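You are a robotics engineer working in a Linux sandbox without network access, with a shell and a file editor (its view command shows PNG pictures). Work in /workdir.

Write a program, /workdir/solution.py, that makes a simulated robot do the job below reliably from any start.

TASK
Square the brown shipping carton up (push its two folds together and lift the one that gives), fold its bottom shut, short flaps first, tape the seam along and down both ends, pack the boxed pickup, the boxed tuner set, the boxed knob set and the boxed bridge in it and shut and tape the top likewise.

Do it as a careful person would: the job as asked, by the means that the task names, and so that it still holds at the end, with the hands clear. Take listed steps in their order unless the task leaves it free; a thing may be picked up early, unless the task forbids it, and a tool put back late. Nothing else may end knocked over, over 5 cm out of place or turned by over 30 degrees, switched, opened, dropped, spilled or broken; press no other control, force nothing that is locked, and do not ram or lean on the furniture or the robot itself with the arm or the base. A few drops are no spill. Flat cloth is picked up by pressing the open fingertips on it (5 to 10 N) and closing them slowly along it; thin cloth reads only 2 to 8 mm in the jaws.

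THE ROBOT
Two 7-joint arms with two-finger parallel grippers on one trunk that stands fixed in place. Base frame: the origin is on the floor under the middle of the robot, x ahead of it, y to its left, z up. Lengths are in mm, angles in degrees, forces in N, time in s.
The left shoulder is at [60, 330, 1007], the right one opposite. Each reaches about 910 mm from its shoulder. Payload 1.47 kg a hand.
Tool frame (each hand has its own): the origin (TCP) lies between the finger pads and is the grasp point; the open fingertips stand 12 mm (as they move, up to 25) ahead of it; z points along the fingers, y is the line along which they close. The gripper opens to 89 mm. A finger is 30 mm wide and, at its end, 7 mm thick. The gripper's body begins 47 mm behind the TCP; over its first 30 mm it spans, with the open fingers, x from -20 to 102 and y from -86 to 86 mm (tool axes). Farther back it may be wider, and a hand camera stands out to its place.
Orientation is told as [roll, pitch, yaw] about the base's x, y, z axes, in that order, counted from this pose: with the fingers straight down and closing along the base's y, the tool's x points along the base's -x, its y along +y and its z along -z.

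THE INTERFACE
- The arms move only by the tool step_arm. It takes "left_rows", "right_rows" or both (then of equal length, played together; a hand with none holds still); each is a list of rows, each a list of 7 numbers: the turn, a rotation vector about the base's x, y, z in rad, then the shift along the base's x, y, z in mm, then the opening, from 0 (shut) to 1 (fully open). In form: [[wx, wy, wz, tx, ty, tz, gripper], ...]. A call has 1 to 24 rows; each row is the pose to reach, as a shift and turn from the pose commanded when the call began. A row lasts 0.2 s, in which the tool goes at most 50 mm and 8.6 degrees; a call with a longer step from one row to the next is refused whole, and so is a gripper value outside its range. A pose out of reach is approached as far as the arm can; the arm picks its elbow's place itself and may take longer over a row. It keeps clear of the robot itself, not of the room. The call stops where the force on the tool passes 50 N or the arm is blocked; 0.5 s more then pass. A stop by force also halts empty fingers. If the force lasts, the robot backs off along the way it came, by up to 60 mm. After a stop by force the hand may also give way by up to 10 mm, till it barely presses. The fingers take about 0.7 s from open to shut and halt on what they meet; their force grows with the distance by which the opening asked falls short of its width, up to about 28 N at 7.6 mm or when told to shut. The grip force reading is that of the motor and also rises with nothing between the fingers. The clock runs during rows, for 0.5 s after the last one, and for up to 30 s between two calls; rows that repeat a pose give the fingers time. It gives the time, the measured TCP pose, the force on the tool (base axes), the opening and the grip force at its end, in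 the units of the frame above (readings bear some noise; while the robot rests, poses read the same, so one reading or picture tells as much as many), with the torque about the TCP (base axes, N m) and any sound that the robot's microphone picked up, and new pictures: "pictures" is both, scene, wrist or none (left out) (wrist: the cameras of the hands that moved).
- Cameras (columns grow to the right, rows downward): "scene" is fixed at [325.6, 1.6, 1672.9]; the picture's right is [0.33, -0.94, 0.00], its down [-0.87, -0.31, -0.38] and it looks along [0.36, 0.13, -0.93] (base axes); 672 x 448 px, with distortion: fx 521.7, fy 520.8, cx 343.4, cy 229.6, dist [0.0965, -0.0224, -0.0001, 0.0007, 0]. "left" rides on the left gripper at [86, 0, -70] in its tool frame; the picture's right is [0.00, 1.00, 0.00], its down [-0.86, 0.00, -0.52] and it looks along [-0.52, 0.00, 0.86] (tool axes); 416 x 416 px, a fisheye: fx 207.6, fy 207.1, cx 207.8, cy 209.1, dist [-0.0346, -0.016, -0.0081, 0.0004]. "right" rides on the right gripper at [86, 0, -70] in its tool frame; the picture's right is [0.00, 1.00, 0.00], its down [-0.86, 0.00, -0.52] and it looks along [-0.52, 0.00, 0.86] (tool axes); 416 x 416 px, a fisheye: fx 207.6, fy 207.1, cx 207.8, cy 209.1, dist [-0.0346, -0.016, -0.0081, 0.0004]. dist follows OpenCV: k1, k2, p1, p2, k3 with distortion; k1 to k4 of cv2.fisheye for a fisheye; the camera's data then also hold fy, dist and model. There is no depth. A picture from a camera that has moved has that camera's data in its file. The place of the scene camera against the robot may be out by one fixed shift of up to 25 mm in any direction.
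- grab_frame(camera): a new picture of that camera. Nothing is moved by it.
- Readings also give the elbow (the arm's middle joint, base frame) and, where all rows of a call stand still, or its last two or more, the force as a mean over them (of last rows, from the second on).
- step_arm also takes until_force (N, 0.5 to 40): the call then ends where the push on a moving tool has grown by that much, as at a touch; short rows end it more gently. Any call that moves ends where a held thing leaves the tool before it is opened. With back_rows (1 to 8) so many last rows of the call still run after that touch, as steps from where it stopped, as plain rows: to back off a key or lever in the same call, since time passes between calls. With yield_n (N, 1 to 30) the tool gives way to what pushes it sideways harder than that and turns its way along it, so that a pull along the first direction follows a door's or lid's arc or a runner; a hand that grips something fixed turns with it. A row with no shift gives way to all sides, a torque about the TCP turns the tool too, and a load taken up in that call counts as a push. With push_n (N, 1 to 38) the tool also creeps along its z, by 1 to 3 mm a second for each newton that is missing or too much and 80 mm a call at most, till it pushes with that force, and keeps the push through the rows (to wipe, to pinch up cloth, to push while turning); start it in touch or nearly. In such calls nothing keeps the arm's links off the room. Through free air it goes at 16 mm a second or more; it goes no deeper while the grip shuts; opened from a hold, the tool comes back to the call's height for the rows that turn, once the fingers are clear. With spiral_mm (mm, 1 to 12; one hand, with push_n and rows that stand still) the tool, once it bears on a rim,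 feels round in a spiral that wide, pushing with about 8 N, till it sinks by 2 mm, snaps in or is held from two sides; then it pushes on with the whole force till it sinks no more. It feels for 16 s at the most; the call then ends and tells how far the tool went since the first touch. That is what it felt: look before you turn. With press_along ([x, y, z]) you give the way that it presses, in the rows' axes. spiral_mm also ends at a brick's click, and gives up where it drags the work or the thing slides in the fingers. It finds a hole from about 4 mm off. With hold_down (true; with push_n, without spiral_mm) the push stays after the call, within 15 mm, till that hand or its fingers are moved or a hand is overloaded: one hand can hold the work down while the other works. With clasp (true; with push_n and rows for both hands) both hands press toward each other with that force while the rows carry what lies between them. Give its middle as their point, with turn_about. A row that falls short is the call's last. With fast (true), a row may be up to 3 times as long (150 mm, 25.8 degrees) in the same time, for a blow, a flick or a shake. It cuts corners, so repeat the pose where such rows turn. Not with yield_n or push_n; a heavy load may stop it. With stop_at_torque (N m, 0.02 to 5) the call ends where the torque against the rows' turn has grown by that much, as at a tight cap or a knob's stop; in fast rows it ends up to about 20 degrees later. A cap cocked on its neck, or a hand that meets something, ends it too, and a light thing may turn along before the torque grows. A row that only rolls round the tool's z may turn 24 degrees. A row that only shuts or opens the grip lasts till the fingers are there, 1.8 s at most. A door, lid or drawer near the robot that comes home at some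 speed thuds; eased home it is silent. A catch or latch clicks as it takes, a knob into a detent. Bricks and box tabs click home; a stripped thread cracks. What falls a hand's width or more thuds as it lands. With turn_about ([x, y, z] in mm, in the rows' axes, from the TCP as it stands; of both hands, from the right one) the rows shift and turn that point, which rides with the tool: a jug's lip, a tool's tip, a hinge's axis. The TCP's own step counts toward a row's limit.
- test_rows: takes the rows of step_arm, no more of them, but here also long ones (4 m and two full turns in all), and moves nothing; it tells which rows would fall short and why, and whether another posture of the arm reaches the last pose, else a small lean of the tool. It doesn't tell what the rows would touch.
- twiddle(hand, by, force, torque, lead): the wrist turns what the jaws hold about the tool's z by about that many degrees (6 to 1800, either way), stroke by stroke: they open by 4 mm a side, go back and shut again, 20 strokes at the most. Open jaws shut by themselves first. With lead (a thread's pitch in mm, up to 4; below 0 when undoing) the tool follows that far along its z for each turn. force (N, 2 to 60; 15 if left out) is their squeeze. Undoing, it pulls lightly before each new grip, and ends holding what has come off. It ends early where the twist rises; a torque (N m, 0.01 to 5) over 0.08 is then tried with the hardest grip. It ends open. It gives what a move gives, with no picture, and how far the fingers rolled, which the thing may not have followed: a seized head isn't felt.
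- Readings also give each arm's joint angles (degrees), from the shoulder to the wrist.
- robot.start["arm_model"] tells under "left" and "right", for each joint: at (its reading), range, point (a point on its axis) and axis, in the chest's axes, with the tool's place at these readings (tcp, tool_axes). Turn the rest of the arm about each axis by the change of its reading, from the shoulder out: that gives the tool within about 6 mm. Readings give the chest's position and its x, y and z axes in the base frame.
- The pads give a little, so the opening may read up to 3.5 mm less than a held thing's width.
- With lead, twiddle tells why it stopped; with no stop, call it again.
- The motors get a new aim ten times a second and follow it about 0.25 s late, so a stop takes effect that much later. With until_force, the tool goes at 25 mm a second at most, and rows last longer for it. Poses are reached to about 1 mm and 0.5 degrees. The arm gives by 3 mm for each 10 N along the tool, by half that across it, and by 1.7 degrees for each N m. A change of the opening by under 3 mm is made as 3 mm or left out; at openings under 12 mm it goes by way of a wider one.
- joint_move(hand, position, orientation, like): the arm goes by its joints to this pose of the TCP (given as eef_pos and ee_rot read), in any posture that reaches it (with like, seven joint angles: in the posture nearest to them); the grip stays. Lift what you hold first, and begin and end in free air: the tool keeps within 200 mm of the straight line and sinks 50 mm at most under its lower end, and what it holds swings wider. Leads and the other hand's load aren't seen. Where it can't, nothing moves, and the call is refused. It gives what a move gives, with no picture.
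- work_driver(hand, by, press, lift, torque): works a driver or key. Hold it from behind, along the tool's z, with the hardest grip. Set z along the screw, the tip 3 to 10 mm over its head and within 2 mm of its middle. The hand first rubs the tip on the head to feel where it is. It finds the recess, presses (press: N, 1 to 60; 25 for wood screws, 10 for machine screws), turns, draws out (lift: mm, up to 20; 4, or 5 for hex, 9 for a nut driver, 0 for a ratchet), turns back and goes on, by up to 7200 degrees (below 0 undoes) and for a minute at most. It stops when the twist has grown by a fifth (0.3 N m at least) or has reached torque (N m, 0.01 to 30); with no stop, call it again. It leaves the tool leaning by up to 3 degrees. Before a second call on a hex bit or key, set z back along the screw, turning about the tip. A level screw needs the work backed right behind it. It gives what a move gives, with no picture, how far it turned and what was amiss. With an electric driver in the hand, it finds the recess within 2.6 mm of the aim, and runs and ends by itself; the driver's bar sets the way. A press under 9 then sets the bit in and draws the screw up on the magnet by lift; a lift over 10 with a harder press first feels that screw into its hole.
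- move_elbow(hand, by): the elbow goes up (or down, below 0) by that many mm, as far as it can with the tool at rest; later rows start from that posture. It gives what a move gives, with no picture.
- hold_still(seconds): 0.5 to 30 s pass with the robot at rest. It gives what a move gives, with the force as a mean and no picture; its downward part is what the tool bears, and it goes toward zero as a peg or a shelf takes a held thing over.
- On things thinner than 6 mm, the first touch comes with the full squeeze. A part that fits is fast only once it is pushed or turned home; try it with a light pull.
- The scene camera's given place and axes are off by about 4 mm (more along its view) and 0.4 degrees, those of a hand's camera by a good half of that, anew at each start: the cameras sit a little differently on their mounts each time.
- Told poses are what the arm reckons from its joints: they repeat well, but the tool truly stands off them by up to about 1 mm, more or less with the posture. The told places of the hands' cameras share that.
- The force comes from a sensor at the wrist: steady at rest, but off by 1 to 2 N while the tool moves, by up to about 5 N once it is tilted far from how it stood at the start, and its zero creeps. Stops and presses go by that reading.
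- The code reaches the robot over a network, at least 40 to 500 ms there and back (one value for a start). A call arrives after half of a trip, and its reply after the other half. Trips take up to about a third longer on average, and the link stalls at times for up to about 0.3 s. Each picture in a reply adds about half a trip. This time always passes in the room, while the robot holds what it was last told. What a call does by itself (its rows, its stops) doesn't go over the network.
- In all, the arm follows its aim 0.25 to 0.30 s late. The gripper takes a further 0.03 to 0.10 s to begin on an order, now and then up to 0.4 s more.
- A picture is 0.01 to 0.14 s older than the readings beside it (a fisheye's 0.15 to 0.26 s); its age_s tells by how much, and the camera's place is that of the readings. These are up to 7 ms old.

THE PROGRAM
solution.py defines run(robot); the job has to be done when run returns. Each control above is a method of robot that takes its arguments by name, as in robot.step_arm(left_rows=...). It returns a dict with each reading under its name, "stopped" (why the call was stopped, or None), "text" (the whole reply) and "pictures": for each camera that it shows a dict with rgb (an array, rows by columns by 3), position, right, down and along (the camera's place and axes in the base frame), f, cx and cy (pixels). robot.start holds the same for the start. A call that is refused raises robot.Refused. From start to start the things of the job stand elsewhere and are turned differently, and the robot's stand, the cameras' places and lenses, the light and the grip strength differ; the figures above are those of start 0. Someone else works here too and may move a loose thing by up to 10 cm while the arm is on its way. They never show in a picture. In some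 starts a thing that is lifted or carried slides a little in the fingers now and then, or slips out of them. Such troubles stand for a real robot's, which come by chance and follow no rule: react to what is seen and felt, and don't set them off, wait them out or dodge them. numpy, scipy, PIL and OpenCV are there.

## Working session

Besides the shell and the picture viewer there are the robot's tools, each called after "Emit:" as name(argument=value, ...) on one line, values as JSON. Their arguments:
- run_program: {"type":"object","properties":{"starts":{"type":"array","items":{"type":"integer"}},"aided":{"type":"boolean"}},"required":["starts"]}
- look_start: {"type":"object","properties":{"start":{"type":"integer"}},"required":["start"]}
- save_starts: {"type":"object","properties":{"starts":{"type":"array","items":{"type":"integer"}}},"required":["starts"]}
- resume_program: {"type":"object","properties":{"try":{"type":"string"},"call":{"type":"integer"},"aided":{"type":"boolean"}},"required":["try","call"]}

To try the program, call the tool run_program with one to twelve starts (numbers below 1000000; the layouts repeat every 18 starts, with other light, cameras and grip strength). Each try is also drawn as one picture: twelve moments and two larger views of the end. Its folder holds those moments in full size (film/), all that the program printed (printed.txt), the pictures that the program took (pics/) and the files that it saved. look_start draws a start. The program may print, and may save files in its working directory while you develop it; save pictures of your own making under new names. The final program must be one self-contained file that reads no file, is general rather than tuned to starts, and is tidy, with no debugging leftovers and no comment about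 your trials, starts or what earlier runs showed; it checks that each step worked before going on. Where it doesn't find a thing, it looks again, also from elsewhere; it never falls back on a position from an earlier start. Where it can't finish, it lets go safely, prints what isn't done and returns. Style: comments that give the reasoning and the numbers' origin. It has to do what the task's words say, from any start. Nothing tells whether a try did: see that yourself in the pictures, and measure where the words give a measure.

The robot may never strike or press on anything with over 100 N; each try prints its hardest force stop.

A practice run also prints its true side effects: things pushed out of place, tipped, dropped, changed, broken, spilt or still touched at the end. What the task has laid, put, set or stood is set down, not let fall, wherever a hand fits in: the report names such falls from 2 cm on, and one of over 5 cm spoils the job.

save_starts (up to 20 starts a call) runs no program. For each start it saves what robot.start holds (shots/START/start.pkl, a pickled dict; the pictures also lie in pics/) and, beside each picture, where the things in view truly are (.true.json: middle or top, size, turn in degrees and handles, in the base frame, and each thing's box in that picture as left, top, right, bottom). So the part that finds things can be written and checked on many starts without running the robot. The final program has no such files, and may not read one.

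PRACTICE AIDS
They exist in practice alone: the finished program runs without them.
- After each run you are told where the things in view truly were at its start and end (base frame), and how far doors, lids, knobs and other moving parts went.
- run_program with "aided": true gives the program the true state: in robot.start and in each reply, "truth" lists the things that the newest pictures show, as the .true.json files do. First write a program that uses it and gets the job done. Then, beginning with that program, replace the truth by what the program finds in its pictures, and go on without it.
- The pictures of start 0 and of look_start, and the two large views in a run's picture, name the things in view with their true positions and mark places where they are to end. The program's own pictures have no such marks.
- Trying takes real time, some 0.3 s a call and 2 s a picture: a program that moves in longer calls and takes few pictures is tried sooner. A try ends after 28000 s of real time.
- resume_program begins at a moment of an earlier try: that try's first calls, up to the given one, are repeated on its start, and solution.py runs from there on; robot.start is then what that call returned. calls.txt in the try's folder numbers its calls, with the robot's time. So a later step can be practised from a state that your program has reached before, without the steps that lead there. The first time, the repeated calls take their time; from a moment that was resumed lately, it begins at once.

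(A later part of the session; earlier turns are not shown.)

Emit:
run_program(starts=[216,217,218,219,220,221,222,223], aided=true)

```text
start 216: the program ran to its end; ended at 638 s after 343 calls; force stops 0; side effects: none; picture: runs/101_start216/film.png
truly, at the start (base frame, mm): brown shipping carton middle [615.0, 120.0, 742.0], turned -90.0 degrees; boxed pickup middle [758.0, 323.0, 758.0], turned 79.0 degrees; brown shipping carton inside top [570.0, 120.0, 818.0], turned -90.0 degrees; boxed tuner set middle [822.0, 186.0, 757.0], turned -99.0 degrees; boxed knob set middle [638.0, 279.0, 755.0], turned 81.0 degrees; boxed bridge middle [824.0, -74.0, 754.0], turned 12.0 degrees; brown shipping carton back bottom flap middle [526.0, -30.0, 751.0], turned to 0.0 degrees (shut 90.0, open 0.0); brown shipping carton left bottom flap middle [530.0, 150.0, 748.0], turned to 0.0 degrees (shut 90.0, open 0.0); brown shipping carton front bottom flap middle [526.0, 120.0, 742.0], turned to 0.0 degrees (shut 90.0, open 0.0); brown shipping carton back wall middle [615.0, -30.0, 751.0], turned to 178.0 degrees (shut 90.0, open 0.0); brown shipping carton left wall middle [615.0, 150.0, 748.0], turned to 2.0 degrees (shut 90.0, open 0.0); red tape gun middle [613.0, -232.0, 769.0], turned 0.0 degrees; brown shipping carton back top flap middle [704.0, -30.0, 751.0], turned to 0.0 degrees (shut 90.0, open 0.0)
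truly, at the end (base frame, mm): brown shipping carton middle [629.0, 132.0, 848.0], turned -92.0 degrees; boxed pickup middle [758.0, 323.0, 758.0], turned 79.0 degrees; brown shipping carton inside top [581.0, 57.0, 851.0], turned -92.0 degrees; boxed tuner set middle [822.0, 186.0, 757.0], turned -99.0 degrees; boxed knob set middle [638.0, 279.0, 755.0], turned 81.0 degrees; boxed bridge middle [824.0, -74.0, 754.0], turned 12.0 degrees; brown shipping carton left wall middle [626.0, 58.0, 955.0], turned to 88.4 degrees (shut 90.0, open 0.0); brown shipping carton left top flap middle [710.0, 55.0, 955.0], turned to 0.3 degrees (shut 90.0, open 0.0); brown shipping carton left bottom flap middle [579.0, 60.0, 917.0], turned to 89.9 degrees (shut 90.0, open 0.0); brown shipping carton back wall middle [622.0, -21.0, 849.0], turned to 91.6 degrees (shut 90.0, open 0.0); brown shipping carton front bottom flap middle [577.0, 96.0, 849.0], turned to 90.2 degrees (shut 90.0, open 0.0); brown shipping carton back bottom flap middle [573.0, 19.0, 848.0], turned to 90.2 degrees (shut 90.0, open 0.0); brown shipping carton back top flap middle [711.0, -24.0, 849.0], turned to 1.2 degrees (shut 90.0, open 0.0); brown shipping carton front top flap middle [717.0, 128.0, 848.0], turned to 1.2 degrees (shut 90.0, open 0.0); red tape gun middle [613.0, -234.0, 769.0], turned 1.0 degrees
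truly, parts that move: brown shipping carton back bottom flap turns from 90 (shut) to 0 (open) degrees: 0 at the start, 0 to 90.3 on the way, 90.2 at the end; brown shipping carton left bottom flap turns from 90 (shut) to 0 (open) degrees: 0 at the start, 0 to 124.2 on the way, 89.9 at the end; brown shipping carton front bottom flap turns from 90 (shut) to 0 (open) degrees: 0 at the start, 0 to 90.3 on the way, 90.2 at the end; brown shipping carton back wall turns from 90 (shut) to 0 (open) degrees: 178 at the start, 45 to 178 on the way, 91.6 at the end; brown shipping carton left wall turns from 90 (shut) to 0 (open) degrees: 2 at the start, 2 to 135 on the way, 88.4 at the end; brown shipping carton back top flap turns from 90 (shut) to 0 (open) degrees: 0 at the start, -0.4 to 2.2 on the way, 1.2 at the end; brown shipping carton left top flap turns from 90 (shut) to 0 (open) degrees: 0 at the start, 0 to 0.3 on the way, 0.3 at the end; brown shipping carton front top flap turns from 90 (shut) to 0 (open) degrees: 0 at the start, 0 to 5.4 on the way, 1.2 at the end
[338] Trying to stand it on its bottom: the left hand fell short of its pose.
[338] Letting go: the left hand fell short of its pose.
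[338] Letting go: the left hand fell short of its pose.
[338] Letting go: the left hand fell short of its pose.
[385] Trying to stand it on its bottom: the left hand fell short of its pose.
[385] Letting go: the left hand fell short of its pose.
[385] Letting go: the left hand fell short of its pose.
[385] Letting go: the left hand fell short of its pose.
[427] Trying to stand it on its bottom: the left hand fell short of its pose.
[427] Letting go: the left hand fell short of its pose.
[427] Letting go: the left hand fell short of its pose.
[427] Letting go: the left hand fell short of its pose.
[469] Trying to stand it on its bottom: the left hand fell short of its pose.
[469] Letting go: the left hand fell short of its pose.
[469] Letting go: the left hand fell short of its pose.
[469] Letting go: the left hand fell short of its pose.
[513] Trying to stand it on its bottom: the left hand fell short of its pose.
[513] Letting go: the left hand fell short of its pose.
[513] Letting go: the left hand fell short of its pose.
[513] Letting go: the left hand fell short of its pose.
[556] Trying to stand it on its bottom: the left hand fell short of its pose.
[556] Letting go: the left hand fell short of its pose.
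[556] Letting go: the left hand fell short of its pose.
[556] Letting go: the left hand fell short of its pose.
[599] Trying to stand it on its bottom: the left hand fell short of its pose.
[599] Letting go: the left hand fell short of its pose.
[599] Letting go: the left hand fell short of its pose.
[599] Letting go: the left hand fell short of its pose.
[638] Stopped: eight tries to stand it on its bottom failed. Not done: stand it on its bottom.

start 217: the program ran to its end; ended at 318 s after 169 calls; force stops 0; side effects: none; picture: runs/101_start217/film.png
truly, at the start (base frame, mm): boxed pickup middle [736.0, 195.0, 758.0], turned -135.0 degrees; brown shipping carton inside top [492.0, 23.0, 818.0], turned -114.0 degrees; boxed tuner set middle [604.0, 268.0, 757.0], turned -77.0 degrees; boxed knob set middle [732.0, 52.0, 755.0], turned 118.0 degrees; boxed bridge middle [710.0, -127.0, 754.0], turned -95.0 degrees; brown shipping carton back wall middle [471.0, -132.0, 751.0], turned to 178.0 degrees (shut 90.0, open 0.0); brown shipping carton back bottom flap middle [390.0, -95.0, 751.0], turned to 0.0 degrees (shut 90.0, open 0.0); brown shipping carton back top flap middle [552.0, -168.0, 751.0], turned to 0.0 degrees (shut 90.0, open 0.0); red tape gun middle [578.0, -278.0, 769.0], turned 1.0 degrees; brown shipping carton front bottom flap middle [452.0, 42.0, 742.0], turned to 0.0 degrees (shut 90.0, open 0.0); brown shipping carton left wall middle [545.0, 32.0, 748.0], turned to 2.0 degrees (shut 90.0, open 0.0); brown shipping carton left bottom flap middle [468.0, 67.0, 748.0], turned to 0.0 degrees (shut 90.0, open 0.0); brown shipping carton front top flap middle [614.0, -32.0, 742.0], turned to 0.0 degrees (shut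 90.0, open 0.0); brown shipping carton left top flap middle [622.0, -3.0, 748.0], turned to 0.0 degrees (shut 90.0, open 0.0); wound copper coil middle [605.0, 450.0, 746.0], turned -90.0 degrees
truly, at the end (base frame, mm): brown shipping carton middle [599.0, 104.0, 792.0], turned -10.0 degrees; boxed pickup middle [736.0, 195.0, 758.0], turned -135.0 degrees; brown shipping carton inside top [586.0, 28.0, 748.0], turned -10.0 degrees; boxed tuner set middle [604.0, 268.0, 757.0], turned -77.0 degrees; boxed knob set middle [741.0, 50.0, 755.0], turned 113.0 degrees; boxed bridge middle [710.0, -127.0, 754.0], turned -95.0 degrees; brown shipping carton back top flap middle [579.0, -48.0, 881.0], turned to 0.9 degrees (shut 90.0, open 0.0); brown shipping carton front top flap middle [599.0, 103.0, 881.0], turned to 1.1 degrees (shut 90.0, open 0.0); brown shipping carton left top flap middle [484.0, 45.0, 877.0], turned to 0.3 degrees (shut 90.0, open 0.0); brown shipping carton back wall middle [579.0, -49.0, 792.0], turned to 92.0 degrees (shut 90.0, open 0.0); brown shipping carton left wall middle [484.0, 45.0, 792.0], turned to 88.0 degrees (shut 90.0, open 0.0); brown shipping carton right top flap middle [693.0, 10.0, 877.0], turned to 1.3 degrees (shut 90.0, open 0.0); brown shipping carton left bottom flap middle [521.0, 40.0, 746.0], turned to 89.9 degrees (shut 90.0, open 0.0); brown shipping carton back bottom flap middle [585.0, -11.0, 742.0], turned to 90.1 degrees (shut 90.0, open 0.0); brown shipping carton front bottom flap middle [593.0, 66.0, 742.0], turned to 90.2 degrees (shut 90.0, open 0.0); brown shipping carton right wall middle [694.0, 10.0, 792.0], turned to 88.0 degrees (shut 90.0, open 0.0)
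truly, parts that move: brown shipping carton back wall turns from 90 (shut) to 0 (open) degrees: 178 at the start, 45 to 178 on the way, 92 at the end; brown shipping carton back bottom flap turns from 90 (shut) to 0 (open) degrees: 0 at the start, -1.2 to 90.2 on the way, 90.1 at the end; brown shipping carton back top flap turns from 90 (shut) to 0 (open) degrees: 0 at the start, -1 to 2.9 on the way, 0.9 at the end; brown shipping carton front bottom flap turns from 90 (shut) to 0 (open) degrees: 0 at the start, -1.5 to 90.3 on the way, 90.2 at the end; brown shipping carton left wall turns from 90 (shut) to 0 (open) degrees: 2 at the start, 2 to 135 on the way, 88 at the end; brown shipping carton left bottom flap turns from 90 (shut) to 0 (open) degrees: 0 at the start, 0 to 122.8 on the way, 89.9 at the end; brown shipping carton front top flap turns from 90 (shut) to 0 (open) degrees: 0 at the start, 0 to 3.8 on the way, 1.1 at the end; brown shipping carton left top flap turns from 90 (shut) to 0 (open) degrees: 0 at the start, 0 to 0.3 on the way, 0.3 at the end

start 218: the program ran to its end; ended at 301 s after 171 calls; force stops 0; side effects: none; picture: runs/101_start218/film.png
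truly, at the start (base frame, mm): brown shipping carton middle [476.0, -118.0, 742.0], turned -82.0 degrees; boxed pickup middle [536.0, 107.0, 758.0], turned -160.0 degrees; brown shipping carton inside top [432.0, -124.0, 818.0], turned -82.0 degrees; boxed tuner set middle [686.0, 133.0, 757.0], turned -130.0 degrees; boxed knob set middle [726.0, -194.0, 755.0], turned 38.0 degrees; boxed bridge middle [756.0, -336.0, 754.0], turned -128.0 degrees; brown shipping carton back bottom flap middle [409.0, -279.0, 751.0], turned to 0.0 degrees (shut 90.0, open 0.0); brown shipping carton back wall middle [497.0, -266.0, 751.0], turned to 178.0 degrees (shut 90.0, open 0.0); red tape gun middle [528.0, -424.0, 769.0], turned -8.0 degrees; brown shipping carton back top flap middle [585.0, -254.0, 751.0], turned to 0.0 degrees (shut 90.0, open 0.0); brown shipping carton left wall middle [472.0, -88.0, 748.0], turned to 2.0 degrees (shut 90.0, open 0.0); brown shipping carton left top flap middle [556.0, -76.0, 748.0], turned to 0.0 degrees (shut 90.0, open 0.0); brown shipping carton front bottom flap middle [388.0, -130.0, 742.0], turned to 0.0 degrees (shut 90.0, open 0.0); brown shipping carton left bottom flap middle [388.0, -100.0, 748.0], turned to 0.0 degrees (shut 90.0, open 0.0); brown shipping carton front top flap middle [564.0, -106.0, 742.0], turned to 0.0 degrees (shut 90.0, open 0.0); wound copper coil middle [605.0, 300.0, 746.0], turned -90.0 degrees
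truly, at the end (base frame, mm): brown shipping carton middle [564.0, -3.0, 792.0], turned 1.0 degrees; boxed pickup middle [536.0, 107.0, 758.0], turned -160.0 degrees; brown shipping carton inside top [565.0, -79.0, 748.0], turned 1.0 degrees; boxed tuner set middle [686.0, 133.0, 757.0], turned -130.0 degrees; boxed knob set middle [726.0, -194.0, 755.0], turned 38.0 degrees; boxed bridge middle [756.0, -336.0, 754.0], turned -128.0 degrees; brown shipping carton front top flap middle [564.0, -3.0, 881.0], turned to 1.4 degrees (shut 90.0, open 0.0); brown shipping carton back top flap middle [570.0, -155.0, 881.0], turned to 1.4 degrees (shut 90.0, open 0.0); brown shipping carton left top flap middle [460.0, -81.0, 877.0], turned to -0.1 degrees (shut 90.0, open 0.0); brown shipping carton right top flap middle [673.0, -78.0, 877.0], turned to 1.0 degrees (shut 90.0, open 0.0); brown shipping carton back wall middle [570.0, -156.0, 793.0], turned to 91.6 degrees (shut 90.0, open 0.0); brown shipping carton left wall middle [460.0, -81.0, 792.0], turned to 88.4 degrees (shut 90.0, open 0.0); brown shipping carton back bottom flap middle [569.0, -118.0, 742.0], turned to 89.9 degrees (shut 90.0, open 0.0); brown shipping carton front bottom flap middle [565.0, -41.0, 742.0], turned to 89.9 degrees (shut 90.0, open 0.0); brown shipping carton right wall middle [674.0, -78.0, 792.0], turned to 88.4 degrees (shut 90.0, open 0.0); brown shipping carton left bottom flap middle [498.0, -79.0, 746.0], turned to 89.7 degrees (shut 90.0, open 0.0)
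truly, parts that move: brown shipping carton back bottom flap turns from 90 (shut) to 0 (open) degrees: 0 at the start, -1.4 to 90 on the way, 89.9 at the end; brown shipping carton back wall turns from 90 (shut) to 0 (open) degrees: 178 at the start, 45 to 178 on the way, 91.6 at the end; brown shipping carton back top flap turns from 90 (shut) to 0 (open) degrees: 0 at the start, -0.8 to 2.8 on the way, 1.4 at the end; brown shipping carton left wall turns from 90 (shut) to 0 (open) degrees: 2 at the start, 2 to 135 on the way, 88.4 at the end; brown shipping carton left top flap turns from 90 (shut) to 0 (open) degrees: 0 at the start, -0.1 to 0.1 on the way, -0.1 at the end; brown shipping carton front bottom flap turns from 90 (shut) to 0 (open) degrees: 0 at the start, -2 to 90 on the way, 89.9 at the end; brown shipping carton left bottom flap turns from 90 (shut) to 0 (open) degrees: 0 at the start, 0 to 123.8 on the way, 89.7 at the end; brown shipping carton front top flap turns from 90 (shut) to 0 (open) degrees: 0 at the start, 0 to 2.8 on the way, 1.4 at the end

start 219: the program ran to its end; ended at 271 s after 159 calls; force stops 0; side effects: none; picture: runs/101_start219/film.png
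truly, at the start (base frame, mm): boxed pickup middle [625.0, 246.0, 758.0], turned -153.0 degrees; brown shipping carton inside top [365.0, 166.0, 818.0], turned -102.0 degrees; boxed tuner set middle [688.0, 113.0, 757.0], turned 88.0 degrees; boxed knob set middle [555.0, -67.0, 755.0], turned 111.0 degrees; boxed bridge middle [694.0, -188.0, 754.0], turned -118.0 degrees; brown shipping carton back top flap middle [466.0, -8.0, 751.0], turned to 0.0 degrees (shut 90.0, open 0.0); red tape gun middle [396.0, -257.0, 769.0], turned -4.0 degrees; brown shipping carton back wall middle [379.0, 11.0, 751.0], turned to 178.0 degrees (shut 90.0, open 0.0); brown shipping carton left bottom flap middle [332.0, 204.0, 748.0], turned to 0.0 degrees (shut 90.0, open 0.0); brown shipping carton left wall middle [415.0, 187.0, 748.0], turned to 2.0 degrees (shut 90.0, open 0.0); brown shipping carton front bottom flap middle [322.0, 175.0, 742.0], turned to 0.0 degrees (shut 90.0, open 0.0); brown shipping carton back bottom flap middle [292.0, 29.0, 751.0], turned to 0.0 degrees (shut 90.0, open 0.0); brown shipping carton left top flap middle [498.0, 169.0, 748.0], turned to 0.0 degrees (shut 90.0, open 0.0); brown shipping carton front top flap middle [496.0, 139.0, 742.0], turned to 0.0 degrees (shut 90.0, open 0.0); wound copper coil middle [505.0, 450.0, 746.0], turned -90.0 degrees; flat ceramic magnet middle [555.0, 450.0, 743.0], turned -90.0 degrees
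truly, at the end (base frame, mm): brown shipping carton middle [410.0, 197.0, 792.0], turned 1.0 degrees; boxed pickup middle [625.0, 246.0, 758.0], turned -153.0 degrees; brown shipping carton inside top [411.0, 120.0, 748.0], turned 1.0 degrees; boxed tuner set middle [688.0, 113.0, 757.0], turned 88.0 degrees; boxed knob set middle [555.0, -67.0, 755.0], turned 111.0 degrees; boxed bridge middle [694.0, -188.0, 754.0], turned -118.0 degrees; brown shipping carton front top flap middle [410.0, 196.0, 881.0], turned to 1.4 degrees (shut 90.0, open 0.0); brown shipping carton back top flap middle [417.0, 44.0, 881.0], turned to 1.4 degrees (shut 90.0, open 0.0); brown shipping carton right top flap middle [520.0, 122.0, 877.0], turned to 1.0 degrees (shut 90.0, open 0.0); brown shipping carton left top flap middle [307.0, 118.0, 877.0], turned to 0.1 degrees (shut 90.0, open 0.0); brown shipping carton back wall middle [417.0, 43.0, 792.0], turned to 91.9 degrees (shut 90.0, open 0.0); brown shipping carton right wall middle [521.0, 122.0, 792.0], turned to 88.1 degrees (shut 90.0, open 0.0); brown shipping carton left wall middle [307.0, 118.0, 792.0], turned to 88.1 degrees (shut 90.0, open 0.0); brown shipping carton front bottom flap middle [411.0, 158.0, 742.0], turned to 90.2 degrees (shut 90.0, open 0.0); brown shipping carton back bottom flap middle [417.0, 81.0, 742.0], turned to 90.2 degrees (shut 90.0, open 0.0); brown shipping carton right bottom flap middle [482.0, 120.0, 746.0], turned to 89.9 degrees (shut 90.0, open 0.0)
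truly, parts that move: brown shipping carton back top flap turns from 90 (shut) to 0 (open) degrees: 0 at the start, -0.7 to 1.5 on the way, 1.4 at the end; brown shipping carton back wall turns from 90 (shut) to 0 (open) degrees: 178 at the start, 45 to 178 on the way, 91.9 at the end; brown shipping carton left bottom flap turns from 90 (shut) to 0 (open) degrees: 0 at the start, 0 to 125 on the way, 89.9 at the end; brown shipping carton left wall turns from 90 (shut) to 0 (open) degrees: 2 at the start, 2 to 135 on the way, 88.1 at the end; brown shipping carton front bottom flap turns from 90 (shut) to 0 (open) degrees: 0 at the start, -1.7 to 90.3 on the way, 90.2 at the end; brown shipping carton back bottom flap turns from 90 (shut) to 0 (open) degrees: 0 at the start, -1.1 to 90.3 on the way, 90.2 at the end; brown shipping carton left top flap turns from 90 (shut) to 0 (open) degrees: 0 at the start, 0 to 0.1 on the way, 0.1 at the end; brown shipping carton front top flap turns from 90 (shut) to 0 (open) degrees: 0 at the start, 0 to 4.2 on the way, 1.4 at the end

start 220: the program ran to its end; ended at 358 s after 192 calls; force stops 0; side effects: none; picture: runs/101_start220/film.png
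truly, at the start (base frame, mm): brown shipping carton middle [569.0, 23.0, 742.0], turned 98.0 degrees; boxed pickup middle [758.0, 165.0, 758.0], turned -164.0 degrees; brown shipping carton inside top [613.0, 30.0, 818.0], turned 98.0 degrees; boxed tuner set middle [781.0, -78.0, 757.0], turned -122.0 degrees; boxed knob set middle [564.0, -168.0, 755.0], turned 90.0 degrees; boxed bridge middle [670.0, -233.0, 754.0], turned -12.0 degrees; brown shipping carton back top flap middle [460.0, 159.0, 751.0], turned to 0.0 degrees (shut 90.0, open 0.0); brown shipping carton back wall middle [548.0, 172.0, 751.0], turned to 178.0 degrees (shut 90.0, open 0.0); brown shipping carton left top flap middle [489.0, -19.0, 748.0], turned to 0.0 degrees (shut 90.0, open 0.0); brown shipping carton front top flap middle [481.0, 11.0, 742.0], turned to 0.0 degrees (shut 90.0, open 0.0); brown shipping carton back bottom flap middle [636.0, 184.0, 751.0], turned to 0.0 degrees (shut 90.0, open 0.0); red tape gun middle [585.0, -388.0, 769.0], turned -4.0 degrees; brown shipping carton left wall middle [573.0, -6.0, 748.0], turned to 2.0 degrees (shut 90.0, open 0.0); brown shipping carton front bottom flap middle [657.0, 36.0, 742.0], turned to 0.0 degrees (shut 90.0, open 0.0); brown shipping carton left bottom flap middle [657.0, 6.0, 748.0], turned to 0.0 degrees (shut 90.0, open 0.0); wound copper coil middle [655.0, 350.0, 746.0], turned -90.0 degrees
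truly, at the end (base frame, mm): brown shipping carton middle [495.0, -36.0, 792.0], turned 174.0 degrees; boxed pickup middle [758.0, 165.0, 758.0], turned -164.0 degrees; boxed tuner set middle [781.0, -78.0, 757.0], turned -122.0 degrees; boxed knob set middle [564.0, -168.0, 755.0], turned 90.0 degrees; boxed bridge middle [670.0, -233.0, 754.0], turned -12.0 degrees; brown shipping carton back top flap middle [508.0, 116.0, 881.0], turned to 1.1 degrees (shut 90.0, open 0.0); brown shipping carton front top flap middle [495.0, -36.0, 881.0], turned to 0.7 degrees (shut 90.0, open 0.0); brown shipping carton right top flap middle [395.0, 51.0, 877.0], turned to 0.3 degrees (shut 90.0, open 0.0); brown shipping carton left top flap middle [607.0, 30.0, 877.0], turned to 1.2 degrees (shut 90.0, open 0.0); brown shipping carton back wall middle [508.0, 117.0, 792.0], turned to 90.7 degrees (shut 90.0, open 0.0); brown shipping carton right wall middle [395.0, 51.0, 792.0], turned to 89.3 degrees (shut 90.0, open 0.0); brown shipping carton left wall middle [608.0, 30.0, 792.0], turned to 89.3 degrees (shut 90.0, open 0.0); brown shipping carton back bottom flap middle [505.0, 79.0, 742.0], turned to 90.1 degrees (shut 90.0, open 0.0); brown shipping carton front bottom flap middle [499.0, 2.0, 742.0], turned to 90.1 degrees (shut 90.0, open 0.0); brown shipping carton right bottom flap middle [433.0, 47.0, 746.0], turned to 89.8 degrees (shut 90.0, open 0.0); brown shipping carton left bottom flap middle [570.0, 33.0, 746.0], turned to 89.8 degrees (shut 90.0, open 0.0)
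truly, parts that move: brown shipping carton back top flap turns from 90 (shut) to 0 (open) degrees: 0 at the start, 0 to 4.9 on the way, 1.1 at the end; brown shipping carton back wall turns from 90 (shut) to 0 (open) degrees: 178 at the start, 45 to 178 on the way, 90.7 at the end; brown shipping carton left top flap turns from 90 (shut) to 0 (open) degrees: 0 at the start, 0 to 1.3 on the way, 1.2 at the end; brown shipping carton front top flap turns from 90 (shut) to 0 (open) degrees: 0 at the start, -0.3 to 2.8 on the way, 0.7 at the end; brown shipping carton back bottom flap turns from 90 (shut) to 0 (open) degrees: 0 at the start, -0.1 to 90.2 on the way, 90.1 at the end; brown shipping carton left wall turns from 90 (shut) to 0 (open) degrees: 2 at the start, 2 to 135 on the way, 89.3 at the end; brown shipping carton front bottom flap turns from 90 (shut) to 0 (open) degrees: 0 at the start, -0.2 to 90.3 on the way, 90.1 at the end; brown shipping carton left bottom flap turns from 90 (shut) to 0 (open) degrees: 0 at the start, 0 to 119.3 on the way, 89.8 at the end

start 221: the program ran to its end; ended at 271 s after 159 calls; force stops 0; side effects: none; picture: runs/101_start221/film.png
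truly, at the start (base frame, mm): brown shipping carton middle [573.0, -69.0, 742.0], turned -86.0 degrees; boxed pickup middle [675.0, 104.0, 758.0], turned 0.0 degrees; brown shipping carton inside top [528.0, -73.0, 818.0], turned -86.0 degrees; boxed tuner set middle [840.0, -34.0, 757.0], turned -145.0 degrees; boxed knob set middle [818.0, -161.0, 755.0], turned -90.0 degrees; boxed bridge middle [804.0, -281.0, 754.0], turned -61.0 degrees; brown shipping carton back bottom flap middle [495.0, -225.0, 751.0], turned to 0.0 degrees (shut 90.0, open 0.0); brown shipping carton back wall middle [584.0, -219.0, 751.0], turned to 178.0 degrees (shut 90.0, open 0.0); brown shipping carton left bottom flap middle [486.0, -45.0, 748.0], turned to 0.0 degrees (shut 90.0, open 0.0); brown shipping carton front bottom flap middle [484.0, -76.0, 742.0], turned to 0.0 degrees (shut 90.0, open 0.0); brown shipping carton back top flap middle [672.0, -212.0, 751.0], turned to 0.0 degrees (shut 90.0, open 0.0); brown shipping carton left wall middle [570.0, -39.0, 748.0], turned to 2.0 degrees (shut 90.0, open 0.0); red tape gun middle [659.0, -426.0, 769.0], turned -3.0 degrees; brown shipping carton left top flap middle [655.0, -33.0, 748.0], turned to 0.0 degrees (shut 90.0, open 0.0); brown shipping carton front top flap middle [661.0, -63.0, 742.0], turned to 0.0 degrees (shut 90.0, open 0.0); wound copper coil middle [705.0, 300.0, 746.0], turned -90.0 degrees
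truly, at the end (base frame, mm): brown shipping carton middle [627.0, 18.0, 792.0], turned -7.0 degrees; boxed pickup middle [675.0, 104.0, 758.0], turned 0.0 degrees; brown shipping carton inside top [618.0, -58.0, 748.0], turned -7.0 degrees; boxed tuner set middle [840.0, -34.0, 757.0], turned -145.0 degrees; boxed knob set middle [818.0, -161.0, 755.0], turned -90.0 degrees; boxed bridge middle [804.0, -281.0, 754.0], turned -61.0 degrees; brown shipping carton front top flap middle [627.0, 18.0, 881.0], turned to 1.2 degrees (shut 90.0, open 0.0); brown shipping carton back top flap middle [614.0, -134.0, 881.0], turned to 0.5 degrees (shut 90.0, open 0.0); brown shipping carton left top flap middle [514.0, -46.0, 877.0], turned to 0.3 degrees (shut 90.0, open 0.0); brown shipping carton back wall middle [614.0, -135.0, 792.0], turned to 91.6 degrees (shut 90.0, open 0.0); brown shipping carton left wall middle [514.0, -46.0, 792.0], turned to 88.4 degrees (shut 90.0, open 0.0); brown shipping carton right top flap middle [726.0, -70.0, 877.0], turned to 0.9 degrees (shut 90.0, open 0.0); brown shipping carton left bottom flap middle [552.0, -49.0, 746.0], turned to 89.9 degrees (shut 90.0, open 0.0); brown shipping carton back bottom flap middle [618.0, -97.0, 742.0], turned to 90.2 degrees (shut 90.0, open 0.0); brown shipping carton front bottom flap middle [623.0, -20.0, 742.0], turned to 90.2 degrees (shut 90.0, open 0.0); brown shipping carton right wall middle [727.0, -71.0, 792.0], turned to 88.4 degrees (shut 90.0, open 0.0)
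truly, parts that move: brown shipping carton back bottom flap turns from 90 (shut) to 0 (open) degrees: 0 at the start, -0.2 to 90.3 on the way, 90.2 at the end; brown shipping carton back wall turns from 90 (shut) to 0 (open) degrees: 178 at the start, 45 to 178 on the way, 91.6 at the end; brown shipping carton left bottom flap turns from 90 (shut) to 0 (open) degrees: 0 at the start, 0 to 122.5 on the way, 89.9 at the end; brown shipping carton front bottom flap turns from 90 (shut) to 0 (open) degrees: 0 at the start, -0.8 to 90.3 on the way, 90.2 at the end; brown shipping carton back top flap turns from 90 (shut) to 0 (open) degrees: 0 at the start, -0.2 to 1.8 on the way, 0.5 at the end; brown shipping carton left wall turns from 90 (shut) to 0 (open) degrees: 2 at the start, 2 to 135 on the way, 88.4 at the end; brown shipping carton left top flap turns from 90 (shut) to 0 (open) degrees: 0 at the start, 0 to 0.3 on the way, 0.3 at the end; brown shipping carton front top flap turns from 90 (shut) to 0 (open) degrees: 0 at the start, 0 to 2.5 on the way, 1.2 at the end

start 222: the program ran to its end; ended at 312 s after 170 calls; force stops 0; side effects: none; picture: runs/101_start222/film.png
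truly, at the start (base frame, mm): brown shipping carton middle [539.0, -49.0, 742.0], turned -94.0 degrees; boxed pickup middle [739.0, 90.0, 758.0], turned -115.0 degrees; brown shipping carton inside top [494.0, -46.0, 818.0], turned -94.0 degrees; boxed tuner set middle [725.0, -37.0, 757.0], turned 146.0 degrees; boxed knob set middle [533.0, 135.0, 755.0], turned 20.0 degrees; boxed bridge middle [752.0, -172.0, 754.0], turned 93.0 degrees; wound copper coil middle [605.0, 350.0, 746.0], turned -90.0 degrees; flat ceramic magnet middle [655.0, 350.0, 743.0], turned -90.0 degrees; brown shipping carton back bottom flap middle [439.0, -192.0, 751.0], turned to 0.0 degrees (shut 90.0, open 0.0); brown shipping carton back wall middle [527.0, -199.0, 751.0], turned to 178.0 degrees (shut 90.0, open 0.0); steel pole piece middle [811.0, 302.0, 756.0], turned -90.0 degrees; brown shipping carton front bottom flap middle [450.0, -43.0, 742.0], turned to 0.0 degrees (shut 90.0, open 0.0); brown shipping carton left bottom flap middle [456.0, -13.0, 748.0], turned to 0.0 degrees (shut 90.0, open 0.0); steel pole piece middle [843.0, 302.0, 756.0], turned -90.0 degrees; brass baseplate middle [620.0, 480.0, 749.0], turned -90.0 degrees; steel pole piece middle [843.0, 334.0, 756.0], turned -90.0 degrees
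truly, at the end (base frame, mm): brown shipping carton middle [495.0, 54.0, 792.0], turned -11.0 degrees; boxed pickup middle [739.0, 90.0, 758.0], turned -115.0 degrees; brown shipping carton inside top [481.0, -21.0, 748.0], turned -11.0 degrees; boxed tuner set middle [725.0, -37.0, 757.0], turned 146.0 degrees; boxed knob set middle [533.0, 135.0, 755.0], turned 20.0 degrees; boxed bridge middle [752.0, -172.0, 754.0], turned 93.0 degrees; brown shipping carton front top flap middle [494.0, 53.0, 881.0], turned to 1.4 degrees (shut 90.0, open 0.0); brown shipping carton back top flap middle [471.0, -96.0, 881.0], turned to 1.5 degrees (shut 90.0, open 0.0); brown shipping carton left top flap middle [378.0, -2.0, 877.0], turned to 0.2 degrees (shut 90.0, open 0.0); brown shipping carton right top flap middle [587.0, -41.0, 877.0], turned to 1.0 degrees (shut 90.0, open 0.0); brown shipping carton back wall middle [470.0, -97.0, 792.0], turned to 91.6 degrees (shut 90.0, open 0.0); brown shipping carton left wall middle [377.0, -2.0, 792.0], turned to 88.4 degrees (shut 90.0, open 0.0); brown shipping carton right wall middle [588.0, -41.0, 792.0], turned to 88.4 degrees (shut 90.0, open 0.0); brown shipping carton front bottom flap middle [488.0, 17.0, 742.0], turned to 90.2 degrees (shut 90.0, open 0.0); brown shipping carton back bottom flap middle [477.0, -60.0, 742.0], turned to 90.2 degrees (shut 90.0, open 0.0); brown shipping carton left bottom flap middle [415.0, -8.0, 746.0], turned to 89.9 degrees (shut 90.0, open 0.0)
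truly, parts that move: brown shipping carton back bottom flap turns from 90 (shut) to 0 (open) degrees: 0 at the start, -1.5 to 90.3 on the way, 90.2 at the end; brown shipping carton back wall turns from 90 (shut) to 0 (open) degrees: 178 at the start, 45 to 178 on the way, 91.6 at the end; brown shipping carton front bottom flap turns from 90 (shut) to 0 (open) degrees: 0 at the start, -2.1 to 90.3 on the way, 90.2 at the end; brown shipping carton left bottom flap turns from 90 (shut) to 0 (open) degrees: 0 at the start, 0 to 120.8 on the way, 89.9 at the end; brown shipping carton left wall turns from 90 (shut) to 0 (open) degrees: 2 at the start, 2 to 135 on the way, 88.4 at the end; brown shipping carton back top flap turns from 90 (shut) to 0 (open) degrees: 0 at the start, -0.8 to 2.5 on the way, 1.5 at the end; brown shipping carton front top flap turns from 90 (shut) to 0 (open) degrees: 0 at the start, 0 to 4.2 on the way, 1.4 at the end; brown shipping carton left top flap turns from 90 (shut) to 0 (open) degrees: 0 at the start, 0 to 0.2 on the way, 0.2 at the end

start 223: the program ran to its end; ended at 331 s after 183 calls; force stops 0; side effects: none; picture: runs/101_start223/film.png
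truly, at the start (base frame, mm): boxed pickup middle [728.0, 149.0, 758.0], turned 144.0 degrees; brown shipping carton inside top [545.0, -64.0, 818.0], turned -119.0 degrees; boxed tuner set middle [787.0, -5.0, 757.0], turned 30.0 degrees; boxed knob set middle [779.0, -137.0, 755.0], turned 73.0 degrees; boxed bridge middle [783.0, -263.0, 754.0], turned 0.0 degrees; brown shipping carton back bottom flap middle [434.0, -174.0, 751.0], turned to 0.0 degrees (shut 90.0, open 0.0); brown shipping carton back wall middle [512.0, -217.0, 751.0], turned to 178.0 degrees (shut 90.0, open 0.0); brown shipping carton back top flap middle [589.0, -260.0, 751.0], turned to 0.0 degrees (shut 90.0, open 0.0); brown shipping carton front bottom flap middle [506.0, -42.0, 742.0], turned to 0.0 degrees (shut 90.0, open 0.0); red tape gun middle [665.0, -390.0, 769.0], turned 5.0 degrees; brown shipping carton left bottom flap middle [524.0, -18.0, 748.0], turned to 0.0 degrees (shut 90.0, open 0.0); brown shipping carton left wall middle [599.0, -59.0, 748.0], turned to 2.0 degrees (shut 90.0, open 0.0); brown shipping carton front top flap middle [662.0, -128.0, 742.0], turned to 0.0 degrees (shut 90.0, open 0.0); brown shipping carton left top flap middle [673.0, -100.0, 748.0], turned to 0.0 degrees (shut 90.0, open 0.0)
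truly, at the end (base frame, mm): brown shipping carton middle [596.0, 105.0, 792.0], turned -8.0 degrees; boxed pickup middle [728.0, 149.0, 758.0], turned 144.0 degrees; brown shipping carton inside top [586.0, 29.0, 748.0], turned -8.0 degrees; boxed tuner set middle [787.0, -5.0, 757.0], turned 30.0 degrees; boxed knob set middle [779.0, -137.0, 755.0], turned 73.0 degrees; boxed bridge middle [783.0, -263.0, 754.0], turned 0.0 degrees; brown shipping carton back top flap middle [579.0, -47.0, 881.0], turned to 0.5 degrees (shut 90.0, open 0.0); brown shipping carton front top flap middle [596.0, 105.0, 881.0], turned to -0.0 degrees (shut 90.0, open 0.0); brown shipping carton left top flap middle [482.0, 44.0, 877.0], turned to 0.3 degrees (shut 90.0, open 0.0); brown shipping carton back wall middle [579.0, -47.0, 792.0], turned to 91.6 degrees (shut 90.0, open 0.0); brown shipping carton left wall middle [482.0, 44.0, 792.0], turned to 88.4 degrees (shut 90.0, open 0.0); brown shipping carton right top flap middle [693.0, 14.0, 877.0], turned to 1.1 degrees (shut 90.0, open 0.0); brown shipping carton left bottom flap middle [520.0, 39.0, 746.0], turned to 89.9 degrees (shut 90.0, open 0.0); brown shipping carton back bottom flap middle [584.0, -10.0, 742.0], turned to 90.2 degrees (shut 90.0, open 0.0); brown shipping carton front bottom flap middle [591.0, 68.0, 742.0], turned to 90.2 degrees (shut 90.0, open 0.0); brown shipping carton right wall middle [693.0, 14.0, 792.0], turned to 88.4 degrees (shut 90.0, open 0.0)
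truly, parts that move: brown shipping carton back bottom flap turns from 90 (shut) to 0 (open) degrees: 0 at the start, -0.6 to 90.3 on the way, 90.2 at the end; brown shipping carton back wall turns from 90 (shut) to 0 (open) degrees: 178 at the start, 45 to 178 on the way, 91.6 at the end; brown shipping carton back top flap turns from 90 (shut) to 0 (open) degrees: 0 at the start, -0.5 to 1.8 on the way, 0.5 at the end; brown shipping carton front bottom flap turns from 90 (shut) to 0 (open) degrees: 0 at the start, -0.9 to 90.3 on the way, 90.2 at the end; brown shipping carton left bottom flap turns from 90 (shut) to 0 (open) degrees: 0 at the start, 0 to 124.1 on the way, 89.9 at the end; brown shipping carton left wall turns from 90 (shut) to 0 (open) degrees: 2 at the start, 2 to 135 on the way, 88.4 at the end; brown shipping carton front top flap turns from 90 (shut) to 0 (open) degrees: 0 at the start, -0.3 to 2.8 on the way, -0 at the end; brown shipping carton left top flap turns from 90 (shut) to 0 (open) degrees: 0 at the start, 0 to 0.3 on the way, 0.3 at the end
```

```bash
cd /workdir && for d in runs/101_start21[6-9] runs/101_start22[0-3]; do echo "== $d"; f=$(find $d -name dev.txt); sed -n '/lay the carton/,$p' $f | grep -v "box \|gun " | cut -c1-150 | head -16; done; f=$(find runs/101_start216 -name moves.txt); awk '$1>300 && $1<342' $f | cut -c1-260
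```

```text
== runs/101_start216
== lay the carton on an end 277.0
282 _ach.tip.tipped.look.see carton  ((552, 63) turned -4, [90, 90]) [0.35, 0.24, 0.17] seen z866 err -2.0 -2.3 +0.3 z866 tilt90 backB=90 frontB=90 fr
#### drop _ach.tip 11
305 _ach.tipped.look.see carton  ((483, 64) turned -5, [90, 90]) [0.33, 0.33, 0.2] seen z849 err -0.5 -3.6 +2.0 z848 tilt88 backB=90 backT=2 frontB=90
== stand it on its bottom 305.4
309 _ach.tip.tipped.look.see carton  ((483, 64) turned -5, [90, 90]) [0.33, 0.2, 0.17] seen z849 err -0.3 -3.6 +1.7 z848 tilt88 backB=90 backT=2 front
#### drop _ach.tip 3
333 _ach.tipped.look.see carton  ((624, 55) turned -2, [90, 90]) [0.44, 0.3, 0.23] seen z849 err -1.2 -0.5 -0.1 z848 tilt88 backB=90 frontB=90 leftB=9
338 _ach.tip.tipped.look.see carton  ((625, 53) turned -1, [90, 90]) [0.34, 0.21, 0.16] seen z849 err -0.5 -3.0 +1.0 z848 tilt88 backB=90 frontB=90 le
!!! Trying to stand it on its bottom: the left hand fell short of its pose.
!!! Letting go: the left hand fell short of its pose.
!!! Letting go: the left hand fell short of its pose.
!!! Letting go: the left hand fell short of its pose.
381 _ach.tipped.look.see carton  ((626, 52) turned -2, [90, 90]) [0.34, 0.2, 0.17] seen z849 err +0.3 -3.4 +0.5 z848 tilt88 backB=90 frontB=90 leftB=9
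385 _ach.tip.tipped.look.see carton  ((626, 53) turned -1, [90, 90]) [0.35, 0.21, 0.17] seen z849 err +0.3 -2.7 +0.8 z848 tilt88 backB=90 frontB=90 le
!!! Trying to stand it on its bottom: the left hand fell short of its pose.
== runs/101_start217
== lay the carton on an end 261.9
266 _ach.tip.tipped.look.see carton  ((502, 47) turned -5, [90, 90]) [0.34, 0.22, 0.22] seen z866 err -3.8 +0.2 -0.7 z866 tilt90 backB=90 frontB=90 fr
#### drop _ach.tip 11
291 _ach.tipped.look.see carton  ((453, 41) turned -4, [90, 90]) [0.35, 0.25, 0.17] seen z849 err -0.4 -4.4 +3.2 z848 tilt88 backB=90 frontB=90 leftB=
== stand it on its bottom 290.6
294 _ach.tip.tipped.look.see carton  ((453, 41) turned -4, [90, 90]) [0.35, 0.21, 0.18] seen z849 err -0.1 -4.6 +2.8 z848 tilt88 backB=90 frontB=90 le
#### drop _ach.tip 3
317 _ach.tipped.look.see carton  ((590, 27) turned -9, [0, 0]) [0.41, 0.29, 0.21] seen z793 err +4.8 -1.1 +1.3 z792 tilt90 backB=90 frontB=90 leftB=90
== runs/101_start218
== lay the carton on an end 249.0
253 _ach.tip.tipped.look.see carton  ((526, -73) turned -0, [90, 90]) [0.35, 0.22, 0.22] seen z866 err -3.6 -2.4 -0.5 z866 tilt90 backB=90 frontB=90 f
#### drop _ach.tip 1
274 _ach.tipped.look.see carton  ((555, -80) turned 1, [90, 90]) [0.38, 0.25, 0.19] seen z849 err -2.1 -0.3 -0.1 z848 tilt88 backB=90 frontB=90 leftB=
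== stand it on its bottom 274.2
278 _ach.tip.tipped.look.see carton  ((556, -85) turned 3, [90, 90]) [0.34, 0.21, 0.17] seen z849 err -0.8 -4.6 +1.8 z848 tilt88 backB=90 frontB=90 le
#### drop _ach.tip 7
300 _ach.tipped.look.see carton  ((566, -82) turned 1, [0, 0]) [0.36, 0.3, 0.29] seen z793 err +0.9 -2.8 +0.0 z792 tilt90 backB=90 frontB=90 leftB=90 
== runs/101_start219
== lay the carton on an end 220.0
224 _ach.tip.tipped.look.see carton  ((423, 127) turned 2, [90, 90]) [0.34, 0.22, 0.21] seen z866 err -3.2 -0.7 -0.7 z866 tilt90 backB=90 frontB=90 fr
#### drop _ach.tip 7
246 _ach.tipped.look.see carton  ((403, 117) turned 0, [90, 90]) [0.36, 0.25, 0.2] seen z849 err +0.4 -2.6 +0.2 z848 tilt88 backB=90 frontB=90 leftB=9
== stand it on its bottom 245.6
248 _ach.tip.tipped.look.see carton  ((404, 116) turned 1, [90, 90]) [0.35, 0.21, 0.17] seen z849 err +1.1 -3.1 +1.0 z848 tilt88 backB=90 frontB=90 le
#### drop _ach.tip 13
271 _ach.tipped.look.see carton  ((414, 120) turned 2, [0, 0]) [0.39, 0.25, 0.24] seen z793 err +2.2 -0.5 +0.7 z792 tilt90 backB=90 frontB=90 leftB=90
== runs/101_start220
== lay the carton on an end 275.3
280 _ach.tip.tipped.look.see carton  ((502, 49) turned -5, [90, 90]) [0.34, 0.22, 0.21] seen z866 err +1.2 +2.0 -0.1 z866 tilt90 backB=90 backT=2 fron
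#### drop _ach.tip 11
305 _ach.tipped.look.see carton  ((452, 46) turned -5, [90, 90]) [0.32, 0.22, 0.16] seen z849 err -1.8 +1.6 +0.7 z849 tilt91 backB=90 frontB=90 leftB=
== stand it on its bottom 304.8
308 _ach.tip.tipped.look.see carton  ((453, 47) turned -6, [90, 90]) [0.33, 0.21, 0.16] seen z849 err -1.5 +2.3 +0.3 z849 tilt91 backB=90 frontB=90 le
#### drop _ach.tip 3
331 _ach.tipped.look.see carton  ((574, 35) turned -4, [90, 90]) [0.44, 0.3, 0.24] seen z849 err -1.7 +1.6 -0.2 z849 tilt91 backB=90 frontB=90 leftB=9
337 _ach.tip.tipped.look.see carton  ((575, 32) turned -3, [90, 90]) [0.37, 0.23, 0.17] seen z849 err -0.9 -1.9 +1.1 z849 tilt91 backB=90 frontB=90 le
357 _ach.tipped.look.see carton  ((501, 41) turned -6, [0, 0]) [0.38, 0.27, 0.25] seen z793 err -2.5 +0.4 +0.3 z792 tilt90 backB=90 frontB=90 leftB=90
== runs/101_start221
== lay the carton on an end 220.2
224 _ach.tip.tipped.look.see carton  ((551, -43) turned -6, [90, 90]) [0.37, 0.24, 0.21] seen z866 err -2.5 +1.1 +0.2 z866 tilt90 backB=90 frontB=90 f
#### drop _ach.tip 9
246 _ach.tipped.look.see carton  ((520, -48) turned -7, [90, 90]) [0.36, 0.36, 0.26] seen z849 err +0.2 -1.0 +0.3 z848 tilt88 backB=90 frontB=90 leftB
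== stand it on its bottom 246.3
250 _ach.tip.tipped.look.see carton  ((520, -50) turned -6, [90, 90]) [0.36, 0.19, 0.19] seen z849 err +0.2 -2.5 +1.2 z848 tilt88 backB=90 frontB=90 l
#### drop _ach.tip 1
271 _ach.tipped.look.see carton  ((622, -58) turned -6, [0, 0]) [0.42, 0.3, 0.28] seen z793 err +3.9 +0.0 +1.1 z792 tilt90 backB=90 frontB=90 leftB=90
== runs/101_start222
== lay the carton on an end 256.5
262 _ach.tip.tipped.look.see carton  ((485, -11) turned -10, [90, 90]) [0.35, 0.24, 0.22] seen z866 err -0.1 -0.6 +0.8 z866 tilt90 backB=90 frontB=90 
#### drop _ach.tip 7
284 _ach.tipped.look.see carton  ((485, -22) turned -13, [90, 90]) [0.43, 0.3, 0.18] seen z849 err -1.5 -0.3 +0.2 z848 tilt89 backB=90 frontB=90 leftB
== stand it on its bottom 283.6
288 _ach.tip.tipped.look.see carton  ((487, -23) turned -12, [90, 90]) [0.37, 0.2, 0.17] seen z849 err -0.2 -1.1 +1.3 z848 tilt89 backB=90 frontB=90 l
#### drop _ach.tip 13
311 _ach.tipped.look.see carton  ((482, -22) turned -10, [0, 0]) [0.38, 0.27, 0.26] seen z793 err +1.6 -0.8 +1.1 z792 tilt90 backB=90 backT=2 frontB=9
== runs/101_start223
== lay the carton on an end 251.3
255 _ach.tip.tipped.look.see carton  ((498, 49) turned -3, [90, 90]) [0.37, 0.24, 0.21] seen z866 err -4.5 +0.4 -0.4 z866 tilt90 backB=90 frontB=90 fr
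#### drop _ach.tip 5
279 _ach.tipped.look.see carton  ((489, 43) turned -8, [90, 90]) [0.37, 0.23, 0.22] seen z866 err -1.7 +0.6 -0.6 z866 tilt90 backB=90 frontB=90 leftB=
283 _ach.tip.tipped.look.see carton  ((488, 43) turned -7, [90, 90]) [0.37, 0.22, 0.2] seen z866 err -2.9 +0.6 +0.2 z866 tilt90 backB=90 frontB=90 lef
304 _ach.tipped.look.see carton  ((447, 47) turned -6, [90, 90]) [0.36, 0.22, 0.17] seen z849 err -1.9 +0.6 +0.9 z848 tilt88 backB=90 frontB=90 leftB=
== stand it on its bottom 303.8
307 _ach.tip.tipped.look.see carton  ((448, 47) turned -6, [90, 90]) [0.36, 0.22, 0.18] seen z849 err -1.4 +1.1 +0.9 z848 tilt88 backB=90 frontB=90 le
#### drop _ach.tip 3
331 _ach.tipped.look.see carton  ((588, 28) turned -7, [0, 0]) [0.41, 0.29, 0.22] seen z793 err +2.4 -1.1 +0.9 z792 tilt90 backB=90 frontB=90 leftB=90
302.5 tip_back:1374 |l 537 206 928 F -0.7 -1.0 -0.2 w62/0 q 9 15 -10 108 38 75 70 |r 506 -79 927 F 0.4 -0.6 -0.2 w62/0 q 28 8 -12 120 47 56 87  
303.9 rise:1879 |l 536 205 1014 F -0.8 -0.8 -0.6 w62/0 q 8 11 -10 100 35 86 77 |r 506 -80 1014 F 0.3 -0.3 -0.3 w62/0 q 27 2 -12 114 41 66 97  
305.4 go:1885 |l 510 165 1064 F -0.1 -0.9 -0.1 w89/0 q 14 -3 -6 107 26 76 86 |r 489 -34 1064 F 0.2 -0.3 -0.3 w89/0 q 32 -3 -6 110 23 61 114  
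309.0 go:1885 |l 492 164 1063 F -0.1 -0.9 -0.2 w89/0 q 15 -6 -5 112 25 74 88 |r 473 -36 1064 F 0.3 -0.4 -0.2 w89/0 q 33 -6 -5 113 23 61 113  
314.8 tip_back:1370 |l 522 176 853 F -1.5 -0.5 0.3 w62/0 q 4 57 -5 65 38 117 102 |r 499 -53 853 F -0.8 -0.2 2.6 w62/0 q 18 47 -11 83 55 102 108  
316.6 quarter_turn:2342 |l 520 162 854 F -1.5 6.5 2.0 w63/2 q 5 56 -5 65 39 116 103 |r 503 -41 852 F -0.7 -7.5 3.2 w62/1 q 19 48 -11 82 55 102 110  
318.8 quarter_turn:2347 |l 528 162 939 F -2.4 6.2 0.2 w63/1 q 8 37 -8 78 38 107 95 |r 510 -42 937 F 0.8 -7.5 -0.3 w62/1 q 24 30 -13 92 51 91 106  
320.2 quarter_turn:2348 |l 529 164 938 F -1.0 -0.4 -0.1 w62/0 q 8 37 -8 79 38 107 95 |r 508 -43 939 F -0.5 -0.3 1.7 w62/0 q 24 29 -13 92 51 92 106  
324.6 quarter_turn:2350 |l 557 162 834 F -0.1 2.6 3.1 w62/1 q 14 14 -3 131 89 33 8 |r 538 -43 829 F 0.6 -4.6 1.0 w63/2 q 36 18 -10 129 120 32 -1  
326.2 quarter_turn:2352 |l 557 162 819 F -0.3 2.8 3.1 w62/1 q 14 16 -3 131 92 32 5 |r 538 -42 814 F -1.0 -5.3 1.9 w63/2 q 36 21 -10 128 123 34 -3  
328.0 quarter_turn:2354 |l 559 188 817 F -0.6 -1.2 0.2 w62/0 q 12 16 -5 131 88 35 5 |r 534 -68 813 F 0.1 -0.5 -1.2 w62/0 q 33 19 -12 131 119 36 -3  
330.2 tip_back:1374 |l 567 202 891 F -0.6 -0.9 -0.3 w62/0 q 11 24 -13 102 40 74 68 |r 536 -82 891 F 0.0 -0.4 0.0 w62/0 q 31 16 -17 115 51 57 82  
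331.4 rise:1879 |l 567 202 958 F -0.5 -1.3 -1.0 w62/0 q 11 19 -13 98 38 82 73 |r 536 -83 958 F 0.2 -0.5 -0.2 w62/0 q 31 11 -18 112 45 62 90  
332.9 go:1885 |l 561 160 1008 F -0.2 -0.9 -0.4 w89/0 q 19 8 -11 103 29 70 81 |r 538 -40 1008 F 0.4 -0.5 -0.4 w89/0 q 39 7 -16 108 28 56 106  
336.4 rise:1879 |l 560 160 1014 F -0.2 -0.5 -0.3 w89/0 q 19 8 -11 103 29 71 82 |r 539 -40 1015 F 0.5 -0.6 -0.6 w89/0 q 39 6 -16 107 28 57 106  
337.8 go:1885 |l 628 155 1064 F -0.4 -1.0 -0.1 w89/0 q 16 21 -11 78 29 81 89 |r 620 -45 1063 F 0.2 -0.3 -0.2 w89/0 q 31 23 -16 77 31 75 102  
```

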